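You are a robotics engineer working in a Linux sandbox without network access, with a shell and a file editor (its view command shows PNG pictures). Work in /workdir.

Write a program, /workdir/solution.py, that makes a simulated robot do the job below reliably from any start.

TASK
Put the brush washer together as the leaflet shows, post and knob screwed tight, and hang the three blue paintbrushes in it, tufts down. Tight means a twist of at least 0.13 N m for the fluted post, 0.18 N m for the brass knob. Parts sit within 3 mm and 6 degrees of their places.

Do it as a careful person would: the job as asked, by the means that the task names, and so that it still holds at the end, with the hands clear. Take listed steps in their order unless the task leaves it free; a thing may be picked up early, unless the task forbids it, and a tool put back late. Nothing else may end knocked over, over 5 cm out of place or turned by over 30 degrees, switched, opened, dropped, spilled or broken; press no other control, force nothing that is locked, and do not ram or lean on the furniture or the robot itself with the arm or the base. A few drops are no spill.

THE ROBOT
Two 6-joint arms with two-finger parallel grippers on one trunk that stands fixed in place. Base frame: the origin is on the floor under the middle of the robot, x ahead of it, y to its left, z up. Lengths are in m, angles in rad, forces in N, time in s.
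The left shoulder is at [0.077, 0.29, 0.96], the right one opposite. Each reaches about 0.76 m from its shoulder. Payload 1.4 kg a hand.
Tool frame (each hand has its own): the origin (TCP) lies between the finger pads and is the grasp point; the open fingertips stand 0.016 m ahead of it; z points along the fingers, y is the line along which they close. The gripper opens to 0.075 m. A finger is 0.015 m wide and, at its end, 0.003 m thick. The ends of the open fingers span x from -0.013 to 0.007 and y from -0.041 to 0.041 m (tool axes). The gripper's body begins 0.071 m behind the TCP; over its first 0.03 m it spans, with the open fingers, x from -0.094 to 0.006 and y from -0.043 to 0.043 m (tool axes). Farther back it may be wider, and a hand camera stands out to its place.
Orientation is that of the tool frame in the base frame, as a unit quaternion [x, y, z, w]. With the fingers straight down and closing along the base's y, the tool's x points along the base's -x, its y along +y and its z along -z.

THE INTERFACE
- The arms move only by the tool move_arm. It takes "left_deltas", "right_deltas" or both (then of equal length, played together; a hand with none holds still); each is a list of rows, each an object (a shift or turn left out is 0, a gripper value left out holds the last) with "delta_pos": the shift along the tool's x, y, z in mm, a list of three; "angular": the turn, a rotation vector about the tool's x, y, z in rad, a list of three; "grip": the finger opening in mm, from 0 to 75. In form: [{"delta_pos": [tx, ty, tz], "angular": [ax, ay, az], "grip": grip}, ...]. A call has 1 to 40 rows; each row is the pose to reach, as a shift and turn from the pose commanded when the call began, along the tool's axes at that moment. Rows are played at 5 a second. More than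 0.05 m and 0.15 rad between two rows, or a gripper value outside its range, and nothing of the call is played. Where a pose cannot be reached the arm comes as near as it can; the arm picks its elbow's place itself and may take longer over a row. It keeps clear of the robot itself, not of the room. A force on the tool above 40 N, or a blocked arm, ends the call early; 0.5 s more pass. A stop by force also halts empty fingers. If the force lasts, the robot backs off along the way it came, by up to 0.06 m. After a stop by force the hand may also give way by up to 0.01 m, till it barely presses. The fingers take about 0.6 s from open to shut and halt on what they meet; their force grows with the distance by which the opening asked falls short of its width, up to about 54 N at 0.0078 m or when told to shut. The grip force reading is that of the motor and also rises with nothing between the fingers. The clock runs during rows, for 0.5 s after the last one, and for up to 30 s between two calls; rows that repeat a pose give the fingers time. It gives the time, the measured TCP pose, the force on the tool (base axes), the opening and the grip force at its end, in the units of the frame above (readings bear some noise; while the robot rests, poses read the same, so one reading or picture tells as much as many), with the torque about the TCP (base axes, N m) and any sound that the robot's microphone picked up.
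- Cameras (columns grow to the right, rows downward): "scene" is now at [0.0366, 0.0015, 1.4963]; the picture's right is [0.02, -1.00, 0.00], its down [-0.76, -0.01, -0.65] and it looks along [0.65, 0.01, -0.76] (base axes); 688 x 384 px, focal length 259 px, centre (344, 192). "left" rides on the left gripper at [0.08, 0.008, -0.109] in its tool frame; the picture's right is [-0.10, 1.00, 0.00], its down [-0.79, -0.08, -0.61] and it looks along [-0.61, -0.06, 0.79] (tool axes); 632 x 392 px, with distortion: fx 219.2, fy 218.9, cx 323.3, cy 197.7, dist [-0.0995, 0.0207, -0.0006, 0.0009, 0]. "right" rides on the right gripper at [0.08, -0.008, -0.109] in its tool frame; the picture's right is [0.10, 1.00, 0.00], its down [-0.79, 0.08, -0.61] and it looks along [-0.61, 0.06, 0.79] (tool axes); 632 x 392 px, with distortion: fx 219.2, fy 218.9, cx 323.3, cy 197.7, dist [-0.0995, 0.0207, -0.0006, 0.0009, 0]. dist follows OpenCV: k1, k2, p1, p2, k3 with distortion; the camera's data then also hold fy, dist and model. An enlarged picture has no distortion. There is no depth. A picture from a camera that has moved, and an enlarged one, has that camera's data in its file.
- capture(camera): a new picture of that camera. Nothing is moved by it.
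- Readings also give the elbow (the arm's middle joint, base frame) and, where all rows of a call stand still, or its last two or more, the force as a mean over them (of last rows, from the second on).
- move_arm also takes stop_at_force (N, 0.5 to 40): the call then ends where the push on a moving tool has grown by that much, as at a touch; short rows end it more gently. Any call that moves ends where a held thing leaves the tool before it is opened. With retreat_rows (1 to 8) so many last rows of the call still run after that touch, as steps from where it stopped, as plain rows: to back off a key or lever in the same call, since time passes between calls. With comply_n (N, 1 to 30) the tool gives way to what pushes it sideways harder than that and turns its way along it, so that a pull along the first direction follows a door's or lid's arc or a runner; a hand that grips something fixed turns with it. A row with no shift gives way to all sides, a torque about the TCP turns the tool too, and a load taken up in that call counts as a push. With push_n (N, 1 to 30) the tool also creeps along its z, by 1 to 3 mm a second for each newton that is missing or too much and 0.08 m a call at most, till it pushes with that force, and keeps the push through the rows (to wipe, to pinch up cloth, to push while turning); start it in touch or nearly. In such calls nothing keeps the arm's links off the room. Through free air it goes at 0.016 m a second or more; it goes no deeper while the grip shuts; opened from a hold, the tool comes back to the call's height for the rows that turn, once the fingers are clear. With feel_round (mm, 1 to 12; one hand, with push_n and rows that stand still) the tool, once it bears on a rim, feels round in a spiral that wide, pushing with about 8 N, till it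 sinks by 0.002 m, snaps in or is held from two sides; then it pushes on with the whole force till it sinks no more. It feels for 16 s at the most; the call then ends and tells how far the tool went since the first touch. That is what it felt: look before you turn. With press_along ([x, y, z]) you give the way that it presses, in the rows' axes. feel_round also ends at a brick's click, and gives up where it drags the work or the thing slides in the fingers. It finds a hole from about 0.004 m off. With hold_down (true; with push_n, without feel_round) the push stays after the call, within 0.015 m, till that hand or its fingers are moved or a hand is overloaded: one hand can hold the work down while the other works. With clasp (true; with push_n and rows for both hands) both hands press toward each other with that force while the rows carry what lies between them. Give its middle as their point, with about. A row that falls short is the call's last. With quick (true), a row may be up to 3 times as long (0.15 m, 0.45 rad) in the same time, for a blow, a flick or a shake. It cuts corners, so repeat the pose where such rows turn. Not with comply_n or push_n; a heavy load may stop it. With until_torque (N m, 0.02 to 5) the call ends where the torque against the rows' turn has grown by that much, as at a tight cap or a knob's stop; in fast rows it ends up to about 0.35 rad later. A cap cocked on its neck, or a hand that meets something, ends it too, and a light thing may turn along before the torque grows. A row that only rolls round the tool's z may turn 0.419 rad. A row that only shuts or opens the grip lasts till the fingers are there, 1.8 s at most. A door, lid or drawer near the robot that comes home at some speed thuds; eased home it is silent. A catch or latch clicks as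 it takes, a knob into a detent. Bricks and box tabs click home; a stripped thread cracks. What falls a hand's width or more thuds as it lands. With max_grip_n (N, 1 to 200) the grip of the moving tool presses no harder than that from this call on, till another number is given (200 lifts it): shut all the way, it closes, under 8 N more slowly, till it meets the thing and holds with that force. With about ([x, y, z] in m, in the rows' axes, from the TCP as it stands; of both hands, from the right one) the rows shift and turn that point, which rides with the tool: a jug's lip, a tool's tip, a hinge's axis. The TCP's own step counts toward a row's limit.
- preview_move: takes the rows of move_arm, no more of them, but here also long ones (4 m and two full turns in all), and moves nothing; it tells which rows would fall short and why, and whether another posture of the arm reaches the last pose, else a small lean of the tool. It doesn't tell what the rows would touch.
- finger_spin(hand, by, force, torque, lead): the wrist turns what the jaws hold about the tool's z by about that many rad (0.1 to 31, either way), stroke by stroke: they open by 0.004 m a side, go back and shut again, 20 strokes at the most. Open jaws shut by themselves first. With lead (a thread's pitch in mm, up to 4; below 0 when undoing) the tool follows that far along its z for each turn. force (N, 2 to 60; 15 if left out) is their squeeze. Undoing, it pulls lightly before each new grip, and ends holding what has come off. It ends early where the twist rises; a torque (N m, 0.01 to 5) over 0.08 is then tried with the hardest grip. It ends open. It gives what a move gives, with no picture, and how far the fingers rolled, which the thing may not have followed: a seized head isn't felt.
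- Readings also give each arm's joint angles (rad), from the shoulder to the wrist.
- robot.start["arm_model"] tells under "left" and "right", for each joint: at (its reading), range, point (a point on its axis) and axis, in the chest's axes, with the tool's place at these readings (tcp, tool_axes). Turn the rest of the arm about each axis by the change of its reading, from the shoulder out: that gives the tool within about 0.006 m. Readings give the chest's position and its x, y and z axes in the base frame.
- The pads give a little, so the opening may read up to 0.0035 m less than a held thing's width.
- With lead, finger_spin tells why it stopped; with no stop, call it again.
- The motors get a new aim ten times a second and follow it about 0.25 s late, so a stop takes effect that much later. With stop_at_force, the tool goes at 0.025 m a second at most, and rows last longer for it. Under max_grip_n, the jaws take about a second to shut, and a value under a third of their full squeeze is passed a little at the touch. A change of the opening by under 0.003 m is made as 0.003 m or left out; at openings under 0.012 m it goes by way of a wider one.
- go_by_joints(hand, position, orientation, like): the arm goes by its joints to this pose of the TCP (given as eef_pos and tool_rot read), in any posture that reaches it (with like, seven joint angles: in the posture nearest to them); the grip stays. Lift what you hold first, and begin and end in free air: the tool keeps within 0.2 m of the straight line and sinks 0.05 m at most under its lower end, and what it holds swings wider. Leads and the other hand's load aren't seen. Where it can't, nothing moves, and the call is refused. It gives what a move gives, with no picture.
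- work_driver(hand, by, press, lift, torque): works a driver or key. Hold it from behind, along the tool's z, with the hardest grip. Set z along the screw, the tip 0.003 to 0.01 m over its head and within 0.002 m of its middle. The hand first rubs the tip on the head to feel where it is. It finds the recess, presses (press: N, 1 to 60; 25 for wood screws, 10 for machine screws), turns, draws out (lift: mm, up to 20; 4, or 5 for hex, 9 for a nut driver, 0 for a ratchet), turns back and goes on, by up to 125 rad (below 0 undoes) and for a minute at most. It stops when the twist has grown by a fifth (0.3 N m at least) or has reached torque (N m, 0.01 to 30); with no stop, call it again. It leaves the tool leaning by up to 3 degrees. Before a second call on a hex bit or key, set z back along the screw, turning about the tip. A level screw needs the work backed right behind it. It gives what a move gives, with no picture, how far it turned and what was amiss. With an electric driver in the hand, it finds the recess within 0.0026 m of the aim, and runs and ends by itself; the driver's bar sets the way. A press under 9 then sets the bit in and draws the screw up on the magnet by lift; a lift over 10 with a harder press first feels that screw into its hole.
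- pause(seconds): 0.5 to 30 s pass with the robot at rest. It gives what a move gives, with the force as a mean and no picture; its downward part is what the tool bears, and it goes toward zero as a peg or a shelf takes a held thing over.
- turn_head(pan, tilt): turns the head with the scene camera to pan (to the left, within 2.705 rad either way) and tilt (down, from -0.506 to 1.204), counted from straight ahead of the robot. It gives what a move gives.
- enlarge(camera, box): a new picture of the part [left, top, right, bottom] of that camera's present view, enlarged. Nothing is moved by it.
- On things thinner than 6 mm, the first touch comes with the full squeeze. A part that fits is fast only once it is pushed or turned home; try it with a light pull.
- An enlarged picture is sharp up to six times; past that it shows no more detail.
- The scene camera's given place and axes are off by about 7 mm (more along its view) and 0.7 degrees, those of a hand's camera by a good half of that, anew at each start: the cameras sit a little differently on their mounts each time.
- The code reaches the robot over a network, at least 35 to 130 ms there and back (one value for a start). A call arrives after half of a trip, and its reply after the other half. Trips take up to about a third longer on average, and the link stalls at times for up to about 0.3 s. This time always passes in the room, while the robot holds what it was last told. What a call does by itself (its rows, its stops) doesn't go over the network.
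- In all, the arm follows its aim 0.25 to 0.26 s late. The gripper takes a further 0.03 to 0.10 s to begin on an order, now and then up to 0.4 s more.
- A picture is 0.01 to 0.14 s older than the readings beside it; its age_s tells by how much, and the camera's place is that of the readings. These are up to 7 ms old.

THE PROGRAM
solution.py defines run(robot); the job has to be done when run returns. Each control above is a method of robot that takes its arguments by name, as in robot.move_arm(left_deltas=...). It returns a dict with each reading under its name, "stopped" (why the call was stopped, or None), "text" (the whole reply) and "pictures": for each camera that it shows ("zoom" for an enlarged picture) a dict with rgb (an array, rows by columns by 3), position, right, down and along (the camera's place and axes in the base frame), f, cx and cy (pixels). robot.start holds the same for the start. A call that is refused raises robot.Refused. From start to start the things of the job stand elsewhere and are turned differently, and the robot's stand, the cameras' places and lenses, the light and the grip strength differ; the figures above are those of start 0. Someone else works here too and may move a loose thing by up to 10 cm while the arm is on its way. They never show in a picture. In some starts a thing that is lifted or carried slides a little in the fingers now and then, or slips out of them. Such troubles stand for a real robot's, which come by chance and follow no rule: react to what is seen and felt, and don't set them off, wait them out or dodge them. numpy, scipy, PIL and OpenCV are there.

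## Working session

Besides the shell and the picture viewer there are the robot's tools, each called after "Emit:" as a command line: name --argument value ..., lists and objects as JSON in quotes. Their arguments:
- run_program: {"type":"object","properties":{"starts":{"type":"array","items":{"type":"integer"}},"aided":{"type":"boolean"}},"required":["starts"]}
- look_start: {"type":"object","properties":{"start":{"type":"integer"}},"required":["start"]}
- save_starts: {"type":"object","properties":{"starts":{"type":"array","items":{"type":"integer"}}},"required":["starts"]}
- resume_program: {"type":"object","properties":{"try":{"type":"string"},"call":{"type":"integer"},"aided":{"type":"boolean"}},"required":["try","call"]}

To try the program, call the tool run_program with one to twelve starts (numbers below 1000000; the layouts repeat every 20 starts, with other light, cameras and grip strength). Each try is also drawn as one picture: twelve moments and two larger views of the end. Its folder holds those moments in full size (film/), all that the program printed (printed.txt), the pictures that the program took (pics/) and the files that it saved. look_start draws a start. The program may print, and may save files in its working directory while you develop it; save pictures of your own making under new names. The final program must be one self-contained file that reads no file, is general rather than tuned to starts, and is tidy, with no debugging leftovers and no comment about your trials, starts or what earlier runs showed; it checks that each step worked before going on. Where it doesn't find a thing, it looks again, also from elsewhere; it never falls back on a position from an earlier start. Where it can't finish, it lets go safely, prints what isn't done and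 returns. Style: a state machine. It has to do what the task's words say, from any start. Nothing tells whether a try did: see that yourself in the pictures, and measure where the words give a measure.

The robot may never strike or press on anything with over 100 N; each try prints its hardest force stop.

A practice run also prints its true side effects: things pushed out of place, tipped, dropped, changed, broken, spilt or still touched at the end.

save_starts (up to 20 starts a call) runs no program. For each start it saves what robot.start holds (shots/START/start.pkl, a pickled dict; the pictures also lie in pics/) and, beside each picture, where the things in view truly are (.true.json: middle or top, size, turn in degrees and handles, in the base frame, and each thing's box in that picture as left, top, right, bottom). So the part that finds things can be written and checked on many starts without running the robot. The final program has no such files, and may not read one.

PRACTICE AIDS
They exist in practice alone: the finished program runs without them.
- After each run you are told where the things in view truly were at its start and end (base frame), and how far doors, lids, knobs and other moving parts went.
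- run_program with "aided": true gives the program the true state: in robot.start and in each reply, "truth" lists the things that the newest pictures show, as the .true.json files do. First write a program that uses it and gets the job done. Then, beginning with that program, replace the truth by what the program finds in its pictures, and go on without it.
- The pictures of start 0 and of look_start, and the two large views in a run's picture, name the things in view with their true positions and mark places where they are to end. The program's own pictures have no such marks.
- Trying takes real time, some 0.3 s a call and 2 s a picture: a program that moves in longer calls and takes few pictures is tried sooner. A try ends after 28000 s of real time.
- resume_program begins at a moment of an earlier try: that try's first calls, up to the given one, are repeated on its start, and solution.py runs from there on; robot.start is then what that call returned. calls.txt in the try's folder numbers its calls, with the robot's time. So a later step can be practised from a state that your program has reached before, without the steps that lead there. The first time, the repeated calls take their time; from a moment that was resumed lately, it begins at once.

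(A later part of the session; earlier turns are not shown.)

```bash
cd /workdir && cat src/b_shapes.py src/b2_parts.py src/c_vision.py
```

```text
# ---------------------------------------------------------------------------------------------
# Shapes (sizes in mm)
# ---------------------------------------------------------------------------------------------

class Lathed:
    """A shape that is round about its z.

    rings:  circular edges (z, radius) or (z, radius, x, y)
    walls:  cones (z0, radius0, z1, radius1) whose two side lines show
    solids: tubes (z0, z1, inner radius, outer radius) that hide what lies behind them
    """

    def __init__(self, rings, walls, solids, tolerance=0.15):
        self.walls, self.solids = np.array(walls) * MM, np.array(solids) * MM
        self.tolerance = tolerance * MM
        self.height, self.radius = self.solids[:, 1].max(), self.solids[:, 3].max()
        self.skin = np.array([(x, y, z) for z0, z1, _, outer in self.solids
                              for z in np.linspace(z0, z1, 2 + int((z1 - z0) / 0.015))
                              for x, y in around(outer, 4 + int(outer / 0.003))])
        self.rings = []
        for z, radius, *middle in rings:
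            angles = np.linspace(0, 2 * np.pi, int(12 + 4 * radius), endpoint=False)
            out = np.c_[np.cos(angles), np.sin(angles), 0 * angles]
            self.rings.append(((radius * out + [*(middle or (0, 0)), z]) * MM, np.cross(Z, out)))

    def edges(self, eye):
        """Points, tangents and edge numbers of the outline as seen from a point."""
        curves = list(self.rings)
        for (z0, r0, z1, r1), side in itertools.product(self.walls, (-1, 1)):
            cosine = (r0 + (r1 - r0) * (eye[2] - z0) / (z1 - z0)) / max(norm(eye[:2]), 1e-6)
            if abs(cosine) < 0.95:
                angle = np.arctan2(eye[1], eye[0]) + side * np.arccos(cosine)
                out = np.array([np.cos(angle), np.sin(angle), 0])
                curves.append(segment(r0 * out + z0 * Z, r1 * out + z1 * Z, MM))
        return joined(curves)

    def hides(self, points, eye, own):
        """Which points are hidden from the eye; the shape's own edges get the benefit of doubt."""
        margin = -0.3 * MM if own else 0.6 * MM
        rays = eye - points
        rise = np.where(np.abs(rays[:, 2]) < 1e-9, 1e-9, rays[:, 2])
        closest = -(points[:, :2] * rays[:, :2]).sum(1) / (norm(rays[:, :2]) ** 2 + 1e-12)
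        hidden = np.zeros(len(points), bool)
        for z0, z1, inner, outer in self.solids:
            ends = np.sort([(z0 - margin - points[:, 2]) / rise, (z1 + margin - points[:, 2]) / rise], 0)
            enter, leave = np.clip(ends, 0, 1)
            radii = norm(points[:, :2] + np.array([enter, leave, np.clip(closest, enter, leave)])[..., None]
                         * rays[:, :2])
            hidden |= (leave > enter) & (radii.min(0) < outer + margin) & (radii.max(0) > inner - margin)
        return hidden

    def distance(self, points):
        radius, z = norm(points[..., :2])[..., None], points[..., 2:]
        z0, z1, inner, outer = self.solids.T
        aside = np.maximum(radius - outer, np.where(inner > 0, inner - radius, -1))
        along = np.maximum(z0 - z, z - z1)
        return (np.hypot(aside.clip(0), along.clip(0)) + np.maximum(aside, along).clip(None, 0)).min(-1)


class Faceted:
    """A shape with straight edges (pairs of points) and convex blocks (lists of corners)."""

    def __init__(self, lines, blocks, step, tolerance=0.15, margin=1.0):
        self.tolerance, self.margin = tolerance * MM, margin * MM
        self.lines = [segment(*np.array(line) * MM, step * MM) for line in lines]
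        self.blocks = [np.unique(ConvexHull(np.array(block) * MM).equations.round(6), axis=0) for block in blocks]

    def edges(self, eye):
        return joined(self.lines)

    def hides(self, points, eye, own):
        hidden = np.zeros(len(points), bool)
        for planes in self.blocks:
            outside = points @ planes[:, :3].T + planes[:, 3] - (-0.3 * MM if own else self.margin)
            rate = (eye - points) @ planes[:, :3].T
            crossing = -outside / np.where(np.abs(rate) < 1e-12, 1e-12, rate)
            enter = np.where(rate < 0, crossing, 0).max(1).clip(0, None)
            hidden |= enter < np.where(rate >= 0, crossing, 1).min(1).clip(None, 1)
        return hidden

    def distance(self, points):
        return np.min([(points @ planes[:, :3].T + planes[:, 3]).max(-1) for planes in self.blocks], 0)


def segment(start, end, step):
    count = max(3, int(norm(end - start) / step))
    shares = (np.arange(count)[:, None] + 0.5) / count
    return start + shares * (end - start), np.tile(unit(end - start), (count, 1))


def joined(curves):
    curves = [(np.zeros((0, 3)),) * 2, *curves]
    labels = [np.full(len(points), k) for k, (points, _) in enumerate(curves)]
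    return (*map(np.vstack, zip(*curves)), np.concatenate(labels))


def around(radius, count, phase=0.0):
    angles = phase + 2 * np.pi * np.arange(count) / count
    return np.c_[radius * np.cos(angles), radius * np.sin(angles)]


def box(xs, ys, zs):
    return list(itertools.product(xs, ys, zs))


def lattice(xs, ys, zs, step):
    """Points (in m) that fill a box (in mm)."""
    ticks = [np.arange(min(span), max(span) + 0.01, step) for span in (xs, ys, zs)]
    return np.stack(np.meshgrid(*ticks), -1).reshape(-1, 3) * MM


def loop(corners):
    return list(zip(corners, corners[1:] + corners[:1]))


BOARD_TOP = 742
BOARD_CORNERS = [(165, 430), (165, -430), (-165, -430), (-165, 430)]
BOARD = Faceted(loop([(x, y, 0) for x, y in BOARD_CORNERS]) + loop([(x, y, -12) for x, y in BOARD_CORNERS]),
                [box((-165, 165), (-430, 430), (-12, 0))], step=2.5, tolerance=0.2, margin=-5)
POT = Lathed(rings=[(46.2, 53.9), (46.2, 56.55), (51.2, 3), (18.2, 12), (12.3, 52.5), (1.8, 57.6)],
             walls=[(2, 58.05, 43, 58.05), (19, 4, 49, 4)],
             solids=[(0, 44, 54, 57.7), (44, 45.6, 54.2, 56.4), (0, 9, 0, 57), (0, 17.7, 0, 11.8), (0, 50, 0, 3.9)])
SIEVE = Lathed(rings=[(3.1, 47.8), (23, 10.3), (23, 4.35)], walls=[(4, 11, 21, 11)],
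               solids=[(0.3, 2.8, 0, 47.7), (0, 22.6, 4.5, 10.8)])
POST = Lathed(rings=[(59.4, 9.65), (91.1, 2.9), (13.3, 10), (0.3, 9.8)],
              walls=[(1, 10, 12, 10), (14, 9.92, 59, 9.92), (62, 3.9, 89, 3.9)],
              solids=[(0, 59.5, 0, 9.6), (0, 90, 0, 3.8)])
HOLES = around(34.05, 3)
DISC = Lathed(rings=[(6, 46), (0.7, 46), (21.1, 11.45), (21, 4.4)] + [(6.1, 5.63, x, y) for x, y in HOLES],
              walls=[(7, 11.8, 20, 11.8)], solids=[(0.3, 5.7, 0, 45.8), (0, 20.7, 4.6, 11.5)])
KNOB = Lathed(rings=[(0.8, 13.65), (14, 13.5)], walls=[(1, 13.9, 12, 13.9)], solids=[(0, 13.8, 0, 13.4), (0, 16, 0, 8)])
BRUSH = Lathed(rings=[(23.9, 3.1), (52.2, 4), (66.1, 7.4), (103.1, 5.25)],
               walls=[(1, 0.8, 10, 2.9), (10, 2.9, 18, 3.95), (25, 2.95, 51, 4.05), (53, 4.1, 65, 4.3),
                      (67, 7.97, 98, 7.97), (99.5, 7.25, 103.5, 5.25), (105, 5.03, 169, 2.54)],
               solids=[(0, 10, 0, 1), (10, 52, 0, 3), (52, 66, 0, 4.1), (66.3, 99, 0, 7.8), (99, 130, 0, 4),
                       (130, 171, 0, 2.4)])


def finger_shape(side):
    """One finger, about the middle of its pad, in tool axes."""
    lines = [((6.52, 21, -43.5), (6.97, 7.56, -13)), ((6.97, 7.56, -13), (7.35, 2.45, 13)),
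             ((6.76, 2.4, 14), (6.76, 0.4, 14)), ((5.1, 0, 14.5), (-6.8, 0, 14.7)),
             ((-6.8, 0, 14.7), (-32.4, 0.7, -19))]
    waist = box((7, -28), (0, 7.6), [-13])
    blocks = [box((7.3, -6.8), (0, 2.4), [14.6]) + waist, waist + box((6.5, -62), (0, 25), [-50]),
              box((6.5, -94), (0, 27), (-45, -70))]
    return Faceted(np.array(lines) * [1, side, 1], np.array(blocks) * [1, side, 1], step=0.5, tolerance=0.1)


FINGERS = {side: finger_shape(side) for side in (-1, 1)}
PALM = Faceted([], [box((-94, 8), (-48, 48), (-59, -101)), box((-78, -12), (-33, 33), (-100, -280))], step=1)
FINGER_BALLS = MM * np.array([(x, thick / 2, z, max(thick / 2, 2.5))
                              for z, back, thick in ((13.3, -8, 3), (8, -13, 4), (2, -17, 5), (-5, -22, 6.5),
                                                     (-13, -28, 8), (-23, -37, 13), (-35, -49, 19), (-54, -94, 29))
                              for x in np.linspace(back + thick / 2, 7 - thick / 2, 4 + int(z < 5))])
HAND_BALLS = MM * np.array([(x, y, -80, 27) for x in (-74, -43, -12) for y in (-26, 0, 26)]
                           + [(-45, 0, -125, 40), (-45, 0, -165, 44), (-82, 0, -108, 22)]
                           + [(10, 0, -130, 18), (35, 3, -132, 18), (60, 6, -130, 18), (86, 8, -117, 27)])
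PAD = 8 * MM * Z
DOWN = pose(axes=np.diag([-1, 1, -1]))
MIDDLE = pose([0.4, 0, 0.8])
LEVER = np.array([1, 1, 1, 0.1, 0.1, 0.1])
LEAST_BEND = 0.2
LEAST_SHOULDER_PITCH = -0.9
JOINT_STIFFNESS = np.array([80, 80, 80, 10, 10, 10])


TRUNK = Faceted(loop([(-40, 424.5, 870), (160, 424.5, 870), (160, -424.5, 870), (-40, -424.5, 870)])[:3],
                [box((-200, 160), (-424.5, 424.5), (770, 870)), box((-60, 40), (-60, 60), (870, 1250))],
                step=2.5, tolerance=0.4)
LEAFLET_ZONE = Faceted([], [box((178, 500), (-380, 380), [-12]) + box((355, 500), (-380, 380), [260])], step=1)
WALLS = Faceted([], [box((-900, 900), (660 * side, 900 * side), (-300, 900)) for side in (-1, 1)], step=1)
TABLE = Faceted([], [box((-900, 900), (-900, 900), (-300, -12))], step=1)
REST = Lathed(rings=[], walls=[], solids=[(0, 15, 0, 8)])

# Colour tests: weights for the logarithm of a colour over the board's, and the sum that must be passed.
ANY, LIGHT, DARK = ((0, 0, 0), -1), ((1, 1, 1), -0.9), ((-1, -1, -1), 1.3)
GREY, BRASS, BLUE = ((-1, 0, 1), -0.3), ((1, 0, -1), 0.55), ((-1, 0, 1), 0.3)

# A kind of part rests with its axis at one of its `tilts`, and shows its `tint` within `spot` of the
# point `mark` on that axis. It is gripped above `waist`, where it has its `width`. Its foot meets the
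# stack at the height `entry` and ends at the height `seat`.
Kind = collections.namedtuple("Kind", "name shape tilts tint torque mark spot waist width entry seat")
KINDS = [Kind(*traits, *np.multiply(sizes, MM)) for *traits, sizes in (
    ("pot", POT, [0], ANY, None, (25, 30, 0, 116, 0, 0)),
    ("sieve", SIEVE, [0], LIGHT, None, (3, 20, 3, 22, 51, 18)),
    ("post", POST, [0, 90], GREY, 0.13, (45, 4, 27, 20, 51, 41)),
    ("disc", DISC, [0], DARK, None, (6, 17, 6, 23.5, 132, 101)),
    ("knob", KNOB, [0, 90], BRASS, 0.18, (8, 7, 0.5, 28, 132, 122)),
    *[("brush", BRUSH, [90], BLUE, None, (115, 1.5, 73, 16, 107, 41))] * 3)]

# ---------------------------------------------------------------------------------------------
# Pictures, and the fitting of outlines to their edges
# ---------------------------------------------------------------------------------------------

class Body:
    """A frame, with or without a shape, whose pose is given relative to a parent frame."""

    def __init__(self, local, shape=None, parent=None, name=""):
        self.local, self.shape, self.parent, self.name = local, shape, parent, name

    @property
    def base(self):
        return np.eye(4) if self.parent is None else self.parent.world

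    @property
    def world(self):
        return self.base @ self.local

    @property
    def position(self):
        return self.world[:3, 3]

    @property
    def skin(self):
        return carry(self.world, self.shape.skin)

    def rides_on(self, other):
        return self is other or (self.parent is not None and self.parent.rides_on(other))

    def put(self, world, parent=None):
        self.parent = parent
        self.local = inverse(self.base) @ world


def camera_pose(picture):
    left, _, right = np.linalg.svd(np.array([picture["right"], picture["down"], picture["along"]]).T)
    return pose(picture["position"], left @ right)


class View:
    """A picture and the camera frame that it was taken from."""

    def __init__(self, picture, camera):
        self.camera = camera
        self.rgb = np.asarray(picture["rgb"])
        self.size = np.array(self.rgb.shape[1::-1])
        self.focal = np.array([picture["f"], picture.get("fy", picture["f"])])
        self.centre = np.array([picture["cx"], picture["cy"]]) - 0.5
        self.distortion = picture.get("dist")
        self.smooth = cv2.GaussianBlur(self.rgb.astype(np.float32), (0, 0), 0.8)
        self.grain = 0.15 + float(np.median(norm(np.diff(self.smooth[::4], axis=1))))

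    def project(self, points):
        """Pixels of points in the base frame; what is behind the camera lands far outside."""
        local = carry(inverse(self.camera.world), points)
        flat = local[..., :2] / np.maximum(local[..., 2:], 1e-3)
        if self.distortion is not None:
            k1, k2, p1, p2, k3 = self.distortion
            x, y = np.moveaxis(np.clip(flat, -4, 4), -1, 0)
            r2 = x * x + y * y
            gain = 1 + r2 * (k1 + r2 * (k2 + r2 * k3))
            flat = np.stack([x * gain + 2 * p1 * x * y + p2 * (r2 + 2 * x * x),
                             y * gain + 2 * p2 * x * y + p1 * (r2 + 2 * y * y)], -1)
        return np.where(local[..., 2:] > 0.02, flat * self.focal + self.centre, -1e4)

    def shows(self, pixels, margin=3):
        return ((pixels >= margin) & (pixels <= self.size - 1 - margin)).all(-1)

    def sample(self, pixels):
        """Interpolated colours at a two-dimensional array of pixels."""
        return cv2.remap(self.smooth, pixels.astype(np.float32), None, cv2.INTER_LINEAR,
                         borderMode=cv2.BORDER_REPLICATE)

    def cells(self, points):
        """The rows and columns of points; what lies outside the picture lands on its border."""
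        pixels = (self.project(points).clip(0, self.size - 1) + 0.5).astype(int)
        return pixels[..., 1], pixels[..., 0]

    def edges_across(self, pixels, normals, reach, keep=6):
        """Offsets (px) and strengths (0 to 1) of the best edges on a line through each pixel."""
        steps = np.arange(-np.ceil(reach.max()) - 1, np.ceil(reach.max()) + 1.1, 0.5)
        line = pixels[:, None] + steps[:, None] * normals[:, None]
        along = (normals[:, ::-1] * [-1, 1])[:, None]
        strips = [self.sample(line + side * along) for side in (-2, 0, 2)]
        mean = sum(strips) / 3
        slope = norm(mean[:, 2:] - mean[:, :-2])
        askew = norm(strips[2] - strips[0])[:, 2:-2] / 4
        before, here, after = slope[:, :-2], slope[:, 1:-1], slope[:, 2:]
        offsets = steps[2:-2] + 0.25 * (before - after) / np.minimum(before - 2 * here + after, -1e-6)
        clear = np.maximum(here - 1.5 * askew - 0.7 * self.grain, 0)
        strength = clear / (clear + 1.5 * self.grain + 0.02 * mean[:, 2:-2].mean(-1))
        strength *= (here >= before) & (here > after) & self.shows(line[:, 2:-2], 2)
        strength *= np.abs(steps[2:-2]) <= reach[:, None]
        best = np.argsort(-strength, axis=1)[:, :keep]
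        strength = np.take_along_axis(strength, best, 1)
        return np.where(strength > 0, np.take_along_axis(offsets, best, 1), 1e3), strength


def outline(view, body, blockers, spacing=7):
    """The visible edge points of a body in a view: points, pixels, normals and edge numbers."""
    eye, frame = view.camera.position, body.world
    points, tangents, labels = body.shape.edges(carry(inverse(frame), eye))
    points, tangents = carry(frame, points), tangents @ frame[:3, :3].T
    pixels = view.project(points)
    length = np.cumsum(np.minimum(norm(np.diff(pixels, axis=0, prepend=1e4)), spacing)) // spacing
    keep = np.flatnonzero((np.diff(length, prepend=-1) > 0) & view.shows(pixels))
    for other in blockers:
        if len(keep):
            back = inverse(other.world)
            keep = keep[~other.shape.hides(carry(back, points[keep]), carry(back, eye), other is body)]
    along = unit(view.project(points[keep] + 1e-4 * tangents[keep]) - pixels[keep])
    return points[keep], pixels[keep], along[:, ::-1] * [-1, 1], labels[keep]


class Fit:
    """Moves some frames until the outlines of bodies lie on the edges in the views.

    `loose` maps each frame that may move to the covariance of its twist, in its parent's axes.
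    Afterwards `support` tells for each body which share of its outline was met by an edge,
    `seen` how many outline points were in view, and `covariance` how sure each frame now is.
    """

    def __init__(self, views, bodies, loose, blockers, rounds=(1, 0.4, 0.1, 0)):
        self.views, self.bodies, self.blockers = views, bodies, blockers
        self.frames = list(loose)
        self.prior = block_diag(*loose.values())
        self.stiffness = np.linalg.inv(self.prior)
        self.random = np.random.default_rng(0)
        self.support, self.seen = dict.fromkeys(bodies, 0.0), dict.fromkeys(bodies, 0)
        self.covariance, self.merit = dict(loose), dict.fromkeys(bodies, 0.0)
        anchors = [frame.local for frame in self.frames]
        for scale in rounds:
            self.drift = np.concatenate([twist_to(f.local, a) for f, a in zip(self.frames, anchors)])
            if not self._gather(scale):
                return
            guesses = self._guess(scale) if scale else [np.zeros(len(self.drift))]
            steps = np.array([self._polish(guess) for guess in guesses])
            step = steps[self._rate(steps).argmax()]
            for frame, twist in zip(self.frames, step.reshape(-1, 6)):
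                frame.local = twisted(frame.local, twist)
        self._report(step)

    def _gather(self, scale):
        """Collects outline points, how they move with each frame, and the edges near them."""
        rows = []
        for view, (number, body) in itertools.product(self.views, enumerate(self.bodies)):
            points, pixels, normals, labels = outline(view, body, self.blockers)
            if len(points) < 3:
                continue
            pull = np.stack([((view.project(points + 1e-5 * axis) - pixels) * normals).sum(1) / 1e-5
                             for axis in (X, Y, Z)], 1)
            columns = []
            for frame in self.frames:
                axes = frame.base[:3, :3] * (int(body.rides_on(frame)) - int(view.camera.rides_on(frame)))
                columns += [pull @ axes, np.cross(points - frame.position, pull) @ axes]
            slopes = np.hstack(columns)
            blur = np.hypot(0.55, body.shape.tolerance * norm(pull))
            doubt = scale * np.sqrt(((slopes @ self.prior) * slopes).sum(1))
            offsets, strengths = view.edges_across(pixels, normals, np.minimum(3 * (doubt + blur), 60))
            weights = np.minimum(1, np.sqrt(12 / np.bincount(labels)[labels]))
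            rows.append((slopes, blur, offsets, strengths, weights, np.full(len(points), number)))
        if rows:
            (self.slopes, self.blur, self.offsets, self.strengths,
             self.weights, self.owners) = map(np.concatenate, zip(*rows))
        return bool(rows) and self.strengths.any()

    def _match(self, steps, widen=1.0):
        """For each step, outline point and nearby edge: the miss in pixels and the agreement."""
        miss = self.offsets - (steps @ self.slopes.T)[..., None]
        return miss, self.strengths / (1 + (miss / (1.5 * widen * self.blur[:, None])) ** 2) ** 2

    def _rate(self, steps, widen=1.0):
        total = steps + self.drift
        strain = ((total @ self.stiffness) * total).sum(1)
        return self._match(steps, widen)[1].max(-1) @ self.weights - 0.5 * strain

    def _guess(self, scale, count=200, keep=5):
        """Draws poses by pinning random outline points to random edges; returns the best."""
        means = np.zeros((count, len(self.drift)))
        covariances = np.tile(self.prior * scale ** 2, (count, 1, 1))
        chance = self.strengths.max(1) * self.weights * self.slopes.any(1) + 1e-9
        chance /= np.sqrt(np.bincount(self.owners, chance))[self.owners]
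        each = np.arange(count)
        for _ in range(8 + len(self.drift)):
            point = self.random.choice(len(chance), count, p=chance / chance.sum())
            slope = self.slopes[point]
            gain = np.einsum("hij,hj->hi", covariances, slope)
            variance = (gain * slope).sum(1) + (1.5 * self.blur[point]) ** 2
            miss = self.offsets[point] - (means * slope).sum(1)[:, None]
            odds = self.strengths[point] ** 2 * np.exp(-0.5 * miss ** 2 / variance[:, None])
            pick = (odds / self.random.exponential(size=odds.shape)).argmax(1)
            used = (odds[each, pick] > 0.02) / variance
            means += gain * (used * miss[each, pick])[:, None]
            covariances -= used[:, None, None] * gain[:, :, None] * gain[:, None, :]
        return [np.zeros(len(self.drift)), *means[np.argsort(-self._rate(means, 2.0))[:keep]]]

    def _normal_equations(self, step, widen):
        miss, agreement = self._match(step, widen)
        nearest = np.arange(len(miss)), agreement.argmax(1)
        weighted = self.slopes.T * (agreement[nearest] * self.weights / self.blur ** 2)
        return (weighted @ self.slopes + self.stiffness,
                weighted @ miss[nearest] - self.stiffness @ (step + self.drift))

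    def _polish(self, step):
        for widen in (3, 2.5, 2, 2, 1.5, 1.5, 1, 1, 1):
            step = step + np.linalg.solve(*self._normal_equations(step, widen))
        return step

    def _report(self, step):
        covariance = np.linalg.inv(self._normal_equations(step, 1)[0])
        for k, frame in enumerate(self.frames):
            self.covariance[frame] = covariance[6 * k:6 * k + 6, 6 * k:6 * k + 6]
        agreement = self._match(step)[1].max(1)
        for number, body in enumerate(self.bodies):
            own = agreement[self.owners == number]
            self.seen[body], self.merit[body] = len(own), float((own - 0.15).sum())
            self.support[body] = float((own > 0.12).sum() / max(len(own), 1))


class Search:
    """Rates many poses of a shape at once, by the edges in a view that nothing known accounts for."""

    def __init__(self, view, known):
        self.view = view
        fresh = np.ones(view.rgb.shape[:2], np.float32)
        for body in known:
            for pixel in outline(view, body, known, 3)[1]:
                cv2.circle(fresh, pixel.round().astype(int).tolist(), 4, 0, -1)
        down, right = np.gradient(view.smooth, axis=(0, 1))
        slopes = [norm(x * right + y * down) for x, y in around(1, 16)[:8].tolist()]
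        floor = 1.5 * view.grain + 0.02 * view.smooth.mean(-1)
        maps = []
        for across, along in zip(slopes, slopes[4:] + slopes[:4]):
            clear = np.maximum(across - 1.5 * along - 0.7 * view.grain, 0)
            near = cv2.dilate(fresh * clear / (clear + floor), np.ones((3, 3)))
            maps.append(near - cv2.blur(near, (31, 31)))
        self.maps = np.pad(np.array(maps)[:, 1:-1, 1:-1], ((0, 0), (1, 1), (1, 1)))

    def lively(self, spots, count=15000):
        """Those spots in view, at most so many, that have the most edges round them."""
        spots = spots[self.view.shows(self.view.project(spots))]
        busy = cv2.blur(self.maps.max(0) ** 2, (31, 31))
        return spots[np.argsort(-busy[self.view.cells(spots)])[:count]]

    def _rate(self, shape, stance, spots):
        """The best of some neighbouring spots for one stance, with their scores."""
        middle = spots.mean(0)
        ghost = Body(shifted(stance, middle), shape)
        points, _, normals, _ = outline(self.view, ghost, [ghost], 4)
        layers = (np.arctan2(normals[:, 1], normals[:, 0]) * 8 / np.pi).round().astype(int) % 8
        for count, keep in ((24, 200), (120, 12)):
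            step = len(points) // count + 1
            rows, columns = self.view.cells(points[::step] + (spots - middle)[:, None])
            scores = step * self.maps[layers[::step], rows, columns].sum(1)
            best = np.argsort(-scores)[:keep]
            spots, scores = spots[best], scores[best]
        return [(score, shifted(stance, spot)) for score, spot in zip(scores, spots)]

    def best(self, shape, stances, spots, count):
        """The best poses, all different, among some stances shifted to some spots."""
        tiles = (spots[:, :2] // 0.16) @ [1, 100]
        rated = [result for tile in np.unique(tiles) for stance in stances
                 for result in self._rate(shape, stance, spots[tiles == tile])]
        rated.sort(key=lambda result: -result[0])
        poses = []
        for _, frame in rated[:400]:
            if len(poses) < count and all(norm(twist_to(frame, other) * LEVER) > 9 * MM for other in poses):
                poses.append(frame)
        return poses
```

```bash
cd /workdir && cat src/d_arm.py src/f_plan.py
```

```text
# ---------------------------------------------------------------------------------------------
# An arm: its kinematics, what is learned about their errors, and its moves
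# ---------------------------------------------------------------------------------------------

class Chain:
    """The nominal kinematics of the six joints; joints and poses may come in whole arrays."""

    def __init__(self, model, chest):
        real = norm(np.array(model["axis"])) > 0.5
        self.zero, self.limits = np.array(model["at"])[real], np.array(model["range"])[real].T
        self.points = carry(chest, model["point"])[real]
        self.axes = unit(np.array(model["axis"])[real] @ chest[:3, :3].T)
        self.tool = chest @ pose(model["tcp"], rot(rotvec(np.array(model["tool_axes"]).T)))
        self.wrist = self.points[5] + self.axes[5] * ((self.points[4] - self.points[5]) @ self.axes[5])
        self.upper, self.fore = np.diff(self.points[1:4], axis=0)
        self.bend = angle_about(self.axes[1], self.upper, self.fore)
        self.limits[0, 1:3] = LEAST_SHOULDER_PITCH, self.zero[2] - self.bend + LEAST_BEND

    def links(self, joints):
        """How each link has moved from the posture of the model."""
        turns = np.moveaxis(joints - self.zero, -1, 0)
        return list(itertools.accumulate(map(hinge, self.axes, turns, self.points), np.matmul))

    def forward(self, joints):
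        return self.links(joints)[-1] @ self.tool

    def solve(self, goals):
        """The joints for tool poses; they lie beyond their limits where a pose is out of reach."""
        swing_axis, pitch_axis, _, _, yaw_axis, roll_axis = self.axes
        foot, wrist = self.points[0], np.r_[self.wrist, 1]
        motion = goals @ inverse(self.tool)
        swing = angle_about(swing_axis, self.wrist - foot, (motion @ wrist)[..., :3] - foot)
        motion = hinge(swing_axis, -swing, foot) @ motion
        pitch = angle_about(pitch_axis, roll_axis, motion[..., :3, :3] @ roll_axis)
        reach = (motion @ wrist + hinge(pitch_axis, pitch) @ np.r_[self.points[3] - self.wrist, 0])[..., :3]
        reach -= self.points[1]
        motion = hinge(pitch_axis, -pitch) @ motion
        yaw = angle_about(yaw_axis, roll_axis, motion[..., :3, :3] @ roll_axis)
        roll = angle_about(roll_axis, yaw_axis, (hinge(yaw_axis, -yaw) @ motion)[..., :3, :3] @ yaw_axis)
        upper, fore = norm(self.upper), norm(self.fore)
        elbow = np.arccos(((norm(reach) ** 2 - upper ** 2 - fore ** 2) / (2 * upper * fore)).clip(-1, 1)) - self.bend
        shoulder = angle_about(pitch_axis, self.upper + hinge(pitch_axis, elbow)[..., :3, :3] @ self.fore, reach)
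        return self.zero + np.stack([swing, shoulder, elbow, pitch - shoulder - elbow, yaw, roll], -1)

    def room(self, joints):
        """How far the joints are from the nearest of their limits."""
        return np.minimum(joints - self.limits[0], self.limits[1] - joints).min(-1)

    def lines(self, joints):
        """A point on each joint's axis, and the axes."""
        links = np.stack(self.links(joints), -3)
        points = (links[..., :3, :3] @ self.points[..., None])[..., 0] + links[..., :3, 3]
        return points, (links[..., :3, :3] @ self.axes[..., None])[..., 0]

    def loads(self, joints):
        """A rough figure for the torque that the arm's weight puts on each joint."""
        points, axes = self.lines(joints)
        weights = np.triu(np.tile([0, 6, 11, 9, 3.5, 7], (6, 1)))
        levers = weights @ points - weights.sum(1)[:, None] * points
        return (axes * np.cross(Z, levers)).sum(-1)


class Arm:
    """One arm. `tool` is the best guess of where the tool truly is, `reading` where the motors say.

    The two differ by `errors`, which a Kalman filter learns from the hand's pictures: joint offsets,
    sag under weight, a twist of the base, a lasting twist of the tool and one that fades with travel.
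    """

    FADING = spread(1.0, 0.2)
    PRIOR = block_diag(np.diag(np.array([1, 1, 1, 3, 3, 3]) * DEG) ** 2,
                       np.diag(np.array([0.1, 0.1, 0.15, 0.7, 0.7, 0.1]) * DEG) ** 2,
                       spread(9, 0.7), spread(2, 0.5), FADING)

    def __init__(self, robot, side):
        start = robot.start
        self.robot, self.side, self.outward = robot, side, 1 if side == "left" else -1
        self.chain = Chain(start["arm_model"][side], pose(start["chest position"], np.array(start["chest axes"]).T))
        self.shoulder = self.chain.points[0]
        self.errors, self.doubt = np.zeros(30), self.PRIOR.copy()
        self.tool = Body(np.eye(4), PALM)
        self.fingers = [Body(np.eye(4), FINGERS[sign], self.tool) for sign in (-1, 1)]
        self.read(start)
        self.command, self.learned_at = self.reading, self.joints
        self.camera = Body(inverse(self.reading) @ camera_pose(start["pictures"][side]), parent=self.tool, name=side)
        self.parked = self.chain.solve(pose([0.23, 0.435 * self.outward, 1.0]) @ hinge(Z, 0.7 * self.outward) @ DOWN)

    def read(self, reply):
        position, turn, self.force, self.moment, self.opening = (
            np.array(reply[f"{self.side}_{name}"])
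            for name in ("eef_pos", "tool_rot", "contact_force", "moment", "opening"))
        self.reading = pose(position, Rotation.from_quat(turn).as_matrix())
        self.joints = self.chain.solve(self.reading)
        self.tool.local = self.true_pose(self.joints)
        for sign, finger in zip((-1, 1), self.fingers):
            finger.local = pose(sign * self.opening / 2 * Y)

    def _terms(self, errors):
        offsets, sag, base, lasting, fading = errors.reshape(5, 6)
        return offsets, sag, twisted(MIDDLE, base) @ inverse(MIDDLE), twisted(np.eye(4), lasting + fading)

    def true_pose(self, joints, change=0.0):
        offsets, sag, base, tool = self._terms(self.errors + change)
        return base @ self.chain.forward(joints + offsets + sag * self.chain.loads(joints)) @ tool

    def joints_for(self, goals):
        offsets, sag, base, tool = self._terms(self.errors)
        joints = self.chain.solve(inverse(base) @ goals @ inverse(tool)) - offsets
        return joints - sag * self.chain.loads(joints - sag * self.chain.loads(joints))

    def _sensitivity(self):
        here = self.true_pose(self.joints)
        return np.array([twist_to(self.true_pose(self.joints, step), here) for step in 1e-5 * np.eye(30)]).T / 1e-5

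    def forecast(self):
        """Brings the filter up to the present posture and returns the covariance of the tool's pose."""
        keep = np.r_[np.ones(24), np.full(6, np.exp(-norm(self.joints - self.learned_at) / 0.4))]
        self.errors, self.doubt = keep * self.errors, np.outer(keep, keep) * self.doubt
        self.doubt[24:, 24:] += (1.15 - keep[-1] ** 2) * self.FADING
        self.learned_at, self.tool.local = self.joints, self.true_pose(self.joints)
        slopes = self._sensitivity()
        return slopes @ self.doubt @ slopes.T

    def learn(self, covariance):
        """Takes over the pose to which a fit has moved the tool, with the covariance that it left."""
        slopes = self._sensitivity()
        before = slopes @ self.doubt @ slopes.T
        gain = self.doubt @ slopes.T @ np.linalg.inv(before)
        for _ in range(3):
            self.errors += gain @ twist_to(self.tool.local, self.true_pose(self.joints))
        self.doubt -= gain @ (before - covariance) @ gain.T

    def balls(self, joints, opening):
        """Centres and radii of balls that cover the hand and the arm, for one or many postures."""
        fingers = [FINGER_BALLS * [1, sign, 1, 1] + [0, sign * opening / 2, 0, 0] for sign in (-1, 1)]
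        hand = np.vstack([*fingers, HAND_BALLS * [1, self.outward, 1, 1]])
        links, points = self.chain.links(joints), self.chain.points
        limbs = [carry_each(links[k], np.linspace(points[k + 1], points[k], count, endpoint=False))
                 for k, count in ((1, 4), (2, 6), (3, 1))]
        centres = np.concatenate([carry_each(self.true_pose(joints), hand[:, :3]), *limbs], -2)
        return centres, np.r_[hand[:, 3], np.full(11, 0.048)]

    @property
    def lag(self):
        """How far the command lies ahead of the tool; the soft joints push in proportion."""
        return twist_to(self.command, self.reading)

    def play(self, commands, opening=None, **options):
        """Sends poses in the motors' terms as rows; tells if they ran without a stop on torque."""
        grip = {} if opening is None else {"grip": float(opening / MM)}
        for first in range(0, len(commands), 40):
            batch = commands[first:first + 40]
            rows = [{"delta_pos": (step[:3, 3] / MM).tolist(), "angular": rotvec(step[:3, :3]).tolist(), **grip}
                    for step in inverse(self.command) @ batch]
            reply = self.robot.move_arm(**{f"{self.side}_deltas": rows}, **options)
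            self.read(reply)
            if reply["stopped"] or "out of reach" in reply["text"]:
                self.command, reason = self.reading, reply["stopped"] or "fell short"
                if "until_torque" in options and "torque" in reason:
                    return False
                raise Trouble(f"the {self.side} arm {reason}")
            self.command = batch[-1]
        return True

    def follow(self, route):
        """Goes through a list of postures, gathering and losing speed gently."""
        postures = np.concatenate([np.linspace(a, b, 30) for a, b in zip([self.joints, *route], route)])
        poses = self.chain.forward(postures)
        steps = np.array([twist_to(b, a) for a, b in zip(poses, poses[1:])])
        rows = np.r_[0, np.cumsum(np.maximum(norm(steps[:, :3]) / 0.026, norm(steps[:, 3:]) / 0.085))]
        times = rows[-1] * np.sin(np.linspace(0, np.pi / 2, int(rows[-1]) + 4)[1:]) ** 2
        self.play(self.chain.forward(np.array([np.interp(times, rows, joint) for joint in postures.T]).T))

    def aim(self, goal, press=0.0):
        """The command that has the tool truly at a pose, its pads pressing down with some force."""
        joints = self.joints_for(goal)
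        if self.chain.room(joints) < -0.03:
            raise Trouble(f"the {self.side} arm cannot reach")
        points, axes = self.chain.lines(joints)
        levers = np.cross(axes, carry(self.chain.forward(joints), PAD) - points)[:, 2]
        return self.chain.forward(joints - press * levers / JOINT_STIFFNESS)

    def steer(self, command, step=6 * MM):
        count = int(norm(twist_to(command, self.command) * LEVER) / step) + 1
        self.play([*between(self.command, command, count), command])

    def glide(self, goal, step=6 * MM, press=0.0):
        """Goes straight to a true pose."""
        self.steer(self.aim(goal, press), step)

    def nudge(self, twist, point=np.zeros(3), step=2 * MM):
        """Moves the command on by a true twist about a point of the tool, keeping its corrections."""
        here = self.tool.world
        there = twisted(here @ pose(point), twist) @ pose(-point)
        self.steer(self.aim(there) @ inverse(self.aim(here)) @ self.command, step)

    def shift(self, offset):
        self.nudge(np.r_[offset, 0, 0, 0], step=6 * MM)

    def settle(self, goal):
        """Nudges the tool until its pads are where a true pose has them, or something holds it back."""
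        unhindered = self.lag
        for _ in range(6):
            miss = twist_to(goal @ pose(PAD), self.tool.world @ pose(PAD))
            if norm(miss * [1, 1, 0.6, 0.04, 0.04, 0.02]) < MM or norm((self.lag - unhindered) * LEVER) > 10 * MM:
                break
            self.nudge(0.8 * miss.clip(-0.01, 0.01), PAD)

    def grip(self, opening, force=200):
        self.play([self.command] * 2, opening, max_grip_n=force)


def between(start, end, count):
    twist = twist_to(end, start)
    return [twisted(start, twist * (k + 1) / count) for k in range(count)]

# ---------------------------------------------------------------------------------------------
# Planning: routes, grasps and places to look from
# ---------------------------------------------------------------------------------------------

Grasp = collections.namedtuple("Grasp", "ease arm hold opening")

# Manners of gripping, the best first: their worth, the shift along the part (in lengths of it),
# how much less deep the fingers reach, and how much wider than the part they open.
MANNERS = [(1, 0, 0, 16 * MM), (0.8, 0, 3.5 * MM, 16 * MM),
           (0.7, 0.06, 3.5 * MM, 8 * MM), (0.7, -0.06, 3.5 * MM, 8 * MM)]
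HOVER = 25 * MM


def hold_pose(kind, lean, along=0.0, shy=0.0):
    """The tool's pose in the frame of a part that it holds by the waist, leaning from its axis."""
    height = kind.waist + along * kind.shape.height + (2.5 + 8 * abs(np.cos(lean)) + 7.3 * abs(np.sin(lean))) * MM
    return pose(height * Z) @ hinge(Y, -lean) @ DOWN @ pose(-PAD - shy * Z)


def above(part, takes):
    """The poses at which the hand hovers before it goes down to take a part."""
    return pose((part.skin[:, 2].max() + 35 * MM - takes[..., 2, 3:]).clip(35 * MM, 60 * MM) * Z) @ takes


def welcome(part):
    """How welcome each of the spins is on a seat: the disc's holes should lie as the seat has them."""
    return 1 - (0.45 if part.shape is DISC else 0) * (1 - np.cos(np.arange(36) * 30 * DEG))


class Planner:
    def __init__(self, bench):
        self.bench = bench
        self.random = np.random.default_rng(0)

    def clearance(self, arm, joints, opening, ignore=(), only=None, slack=0.0):
        """The least distance of an arm, and of its load with some slack under it, from everything else."""
        bench, load = self.bench, self.bench.load(arm)
        centres, radii = arm.balls(joints, opening)
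        bodies = [body for body in bench.known + bench.ground + bench.fixtures if body not in ignore]
        if load in bodies:
            skin = carry_each(arm.true_pose(joints) @ load.local, load.shape.skin)
            centres = np.concatenate([centres, *(skin - sink * Z for sink in {0.0, slack})], -2)
            radii = np.r_[radii, np.zeros(centres.shape[-2] - len(radii))]
        gaps = [body.shape.distance(carry(inverse(body.world), centres))
                for body in only or bodies if body.parent is not arm.tool]
        if not only:
            other = bench.other(arm)
            others, sizes = other.balls(other.joints, other.opening)
            big = sizes > 6 * MM
            tip = np.vstack([others[big], other.tool.position]), np.r_[sizes[big], other.opening / 2 + 0.015]
            gaps.append((cdist(centres.reshape(-1, 3), tip[0]) - tip[1] - 0.01).min(1).reshape(centres.shape[:-1]))
        return (np.min(gaps, 0) - radii).min(-1)

    def ease(self, arm, goals, opening, close=(), ignore=()):
        """How easy each pose is for the arm: 1 is comfortable, 0 or less impossible.

        The hand may come right up to the bodies in `close`, and should keep well off the others.
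        """
        joints = arm.joints_for(goals)
        ease = np.minimum((arm.chain.room(joints) - 0.04) / 0.25, 1)
        fits = ease > 0
        if fits.any():
            gap = self.clearance(arm, joints[fits], opening, [*close, *ignore]) / (15 * MM)
            if close:
                gap = np.minimum(gap, self.clearance(arm, joints[fits], opening, ignore, close) / (2 * MM))
            ease[fits] = np.minimum(ease[fits], gap)
        return ease * (1 - 0.02 * norm(joints[..., 4:] - [np.pi / 2, 0]))

    def route(self, arm, goal, slack=15 * MM):
        """Postures through which the arm gets to a goal posture without touching anything."""
        if arm.chain.room(goal) < -0.03:
            raise Trouble(f"the {arm.side} arm cannot get there")
        ends = np.array([arm.joints, goal])
        poses = arm.true_pose(ends)
        gaps = self.clearance(arm, ends, arm.opening, slack=slack) - 2 * MM
        low, high = arm.chain.limits + [[0.05], [-0.05]]

        def lifted(rise):
            lifts = [pose((poses[:, 2, 3].max() + rise - end[2, 3]) * Z) for end in poses]
            return list(arm.joints_for(lifts @ poses).clip(low, high))

        def detour():
            first, last = lifted(self.random.uniform(0, 0.1))
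            via = (first + last) / 2 + self.random.normal([0, -0.3, 0, 0, 0, 0], 0.4)
            return [first, via.clip(low, high), last][self.random.integers(2):3 - self.random.integers(2)]

        ways = itertools.chain([[]], map(lifted, (0, 0.03, 0.06, 0.1, 0.15)), (detour() for _ in range(150)))
        for way in ways:
            path = np.concatenate([np.linspace(a, b, 2 + int(norm(b - a) / 0.03))
                                   for a, b in zip([arm.joints, *way], [*way, goal])])
            away = norm(arm.true_pose(path)[:, None, :3, 3] - poses[:, :3, 3])
            needed = (gaps + 0.2 * (away - 25 * MM).clip(0)).min(1).clip(None, 12 * MM)
            if (self.clearance(arm, path, arm.opening, slack=slack) > needed).all():
                return [*way, goal]
        raise Trouble(f"the {arm.side} arm has no clear way")

    def way_out(self, arm, frame):
        """The best straight shift that takes the open hand from a pose toward free air."""
        back, inward = -frame[:3, 2], unit((arm.shoulder - frame[:3, 3]) * [1, 1, 0])
        ways = unit(np.array([back, back + Z, Z, 2 * back + inward, back + inward, inward]))
        shifts = ways[:, None] * np.arange(16)[:, None] * 5 * MM
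        joints = arm.joints_for(pose(shifts) @ frame)
        gaps, room = self.clearance(arm, joints, arm.opening), arm.chain.room(joints)
        reached = (room > min(room[0, 0] - 0.005, 0.02)).cumprod(1)
        scrape = np.maximum.accumulate(min(gaps[0, 0] - 0.5 * MM, 3 * MM) - gaps, 1).clip(0)
        gain = gaps.clip(None, HOVER) - gaps[0, 0] - 0.02 * norm(shifts) - np.arange(6)[:, None] * 2 * MM
        return shifts.reshape(-1, 3)[(gain * reached / (1 + 2 * scrape / MM)).argmax()]

    def taking(self, arm, part, holds, opening):
        """How easy it is to take a part with each of some holds; the fingers should close level."""
        takes = part.world @ holds
        ease, level = np.full(takes.shape[:-2], -1.0), 1 - 3 * np.abs(takes[..., 2, 1])
        takes = takes[level > 0]
        ease[level > 0] = level[level > 0] * np.minimum(self.ease(arm, takes, opening, [part, *self.bench.ground]),
                                                        self.ease(arm, above(part, takes), opening, [part]))
        return ease

    def setting(self, arm, part, seat, holds):
        """How easy it is to set a part on a seat with each of some holds, spun about its axis."""
        bench, kind = self.bench, part.kind
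        sets, rise = seat @ holds, pose((kind.entry - kind.seat + HOVER) * Z)
        close = [Body(seat, part.shape), *bench.stack, bench.board]
        ease = np.minimum(self.ease(arm, sets, kind.width + 10 * MM, close, [part]),
                          self.ease(arm, rise @ sets, kind.width, ignore=[part]))
        return np.min([np.roll(ease, shift, 0) for shift in range(7 if kind.torque else 1)], 0)

    def grasp(self, part):
        """The easiest way to take a part to its seat or, failing that, just to take it."""
        leans, seat, grasps = np.arange(-110, 111, 5) * DEG, self.bench.seats(part)[0], []
        for worth, along, shy, play in MANNERS:
            holds = SPINS[:, None] @ np.array([hold_pose(part.kind, lean, along, shy) for lean in leans])
            opening = part.kind.width + play
            for arm in self.bench.arms:
                taking, setting = self.taking(arm, part, holds, opening), self.setting(arm, part, seat, holds)
                setting = np.max([share * np.roll(setting, -k, 0) for k, share in enumerate(welcome(part))], 0)
                ease = np.minimum(taking, np.maximum(setting, 0.02 * taking)) * (1 - 0.3 * np.abs(leans - 20 * DEG))
                grasps.append(Grasp(worth * ease.max(), arm, holds.reshape(-1, 4, 4)[ease.argmax()], opening))
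            best = max(grasps, key=lambda grasp: grasp.ease)
            if best.ease > 0.3:
                break
        return best

    def goal(self, arm, part, seat):
        """The seat, spun about its axis to suit the arm that holds a part, and how easy it then is."""
        ease = self.setting(arm, part, seat, SPINS @ inverse(part.local)) * welcome(part)
        return ease.max(), seat @ SPINS[ease.argmax()]

    def stroke(self, arm, part, holds, starts):
        """The longest clockwise run of tool poses round a mounted part, begun within some steps of a hold."""
        poses = part.world @ hinge(Z, -np.arange(72) * 10 * DEG)[:, None] @ holds
        free = self.ease(arm, poses[:36], part.kind.width + 12 * MM, self.bench.stack) > 0.25
        runs = [poses[first:first + np.argmin(np.roll(free[:, k], -first)), k]
                for k in range(len(holds)) for first in range(starts)]
        return max(runs, key=len)

    def resting_place(self, arm, part):
        """A tool pose that lays the held part on a free spot of the board, upright if it can stand."""
        bench, axis = self.bench, (DOWN @ part.local)[:3, 2]
        spots = carry(bench.board.world, lattice((-120, 120), (-360, 360), [0.5], 60))
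        places = []
        for wanted in (Z, X, -X):
            if round(90 * (1 - wanted[2])) in part.kind.tilts:
                tool = pose(axes=rot(turn_between(axis, wanted))) @ DOWN
                skin = carry(tool @ part.local, part.shape.skin)
                tool = shifted(tool, -np.r_[skin[:, :2].mean(0), skin[:, 2].min()])
                goals = (pose(spots)[:, None] @ SPINS[::3] @ tool).reshape(-1, 4, 4)
                reach = np.abs(carry_each(inverse(bench.board.world) @ goals @ part.local, part.shape.skin))
                goals = goals[(reach[..., :2] < BOARD_CORNERS[0]).all((1, 2))]
                ease = np.min([self.ease(arm, pose(rise * Z) @ goals, part.kind.width + 16 * MM, [bench.board])
                               for rise in (2 * MM, HOVER)], 0)
                ease *= (1 + wanted[2]) * (1 - norm(goals[:, :3, 3] - MIDDLE[:3, 3]))
                places.append((ease.max(), goals[ease.argmax()]))
        ease, place = max(places, key=lambda entry: entry[0])
        if ease <= 0:
            raise Trouble(f"there is no place for the {part.name}")
        return place

    def lookout(self, arm, spot, rival, descent=0.0):
        """A posture from which a hand's camera sees a spot across the view of a rival camera.

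        It leaves the other arm room for a descent.
        """
        eyes = []
        for far, rise, aside in itertools.product((0.24, 0.3, 0.36), (0.2, 0.4, 0.6), (-0.6, -0.3, 0, 0.3, 0.6)):
            eye = pose([-far * np.cos(rise), 0, far * np.sin(rise)]) @ hinge(Z, aside) @ hinge(Y, rise - 0.25)
            eyes.append(pose(spot) @ SPINS @ eye @ pose(axes=np.array([Y, Z, X]).T))
        eyes = np.concatenate(eyes)
        goals = eyes @ inverse(arm.camera.local)
        offsets = eyes[:, :3, 3] - spot
        across = np.abs(np.sin(angle_about(Z, rival - spot, offsets)))
        ease = np.min([self.ease(arm, pose(rise * Z) @ goals, arm.opening) for rise in {0, descent / 2, descent}], 0)
        merit = ease * (0.1 + across) * (1.2 - norm(offsets) - 1.5 * offsets[:, 2])
        return arm.joints_for(goals[merit.argmax()]) if merit.max() > 0 else arm.parked
```

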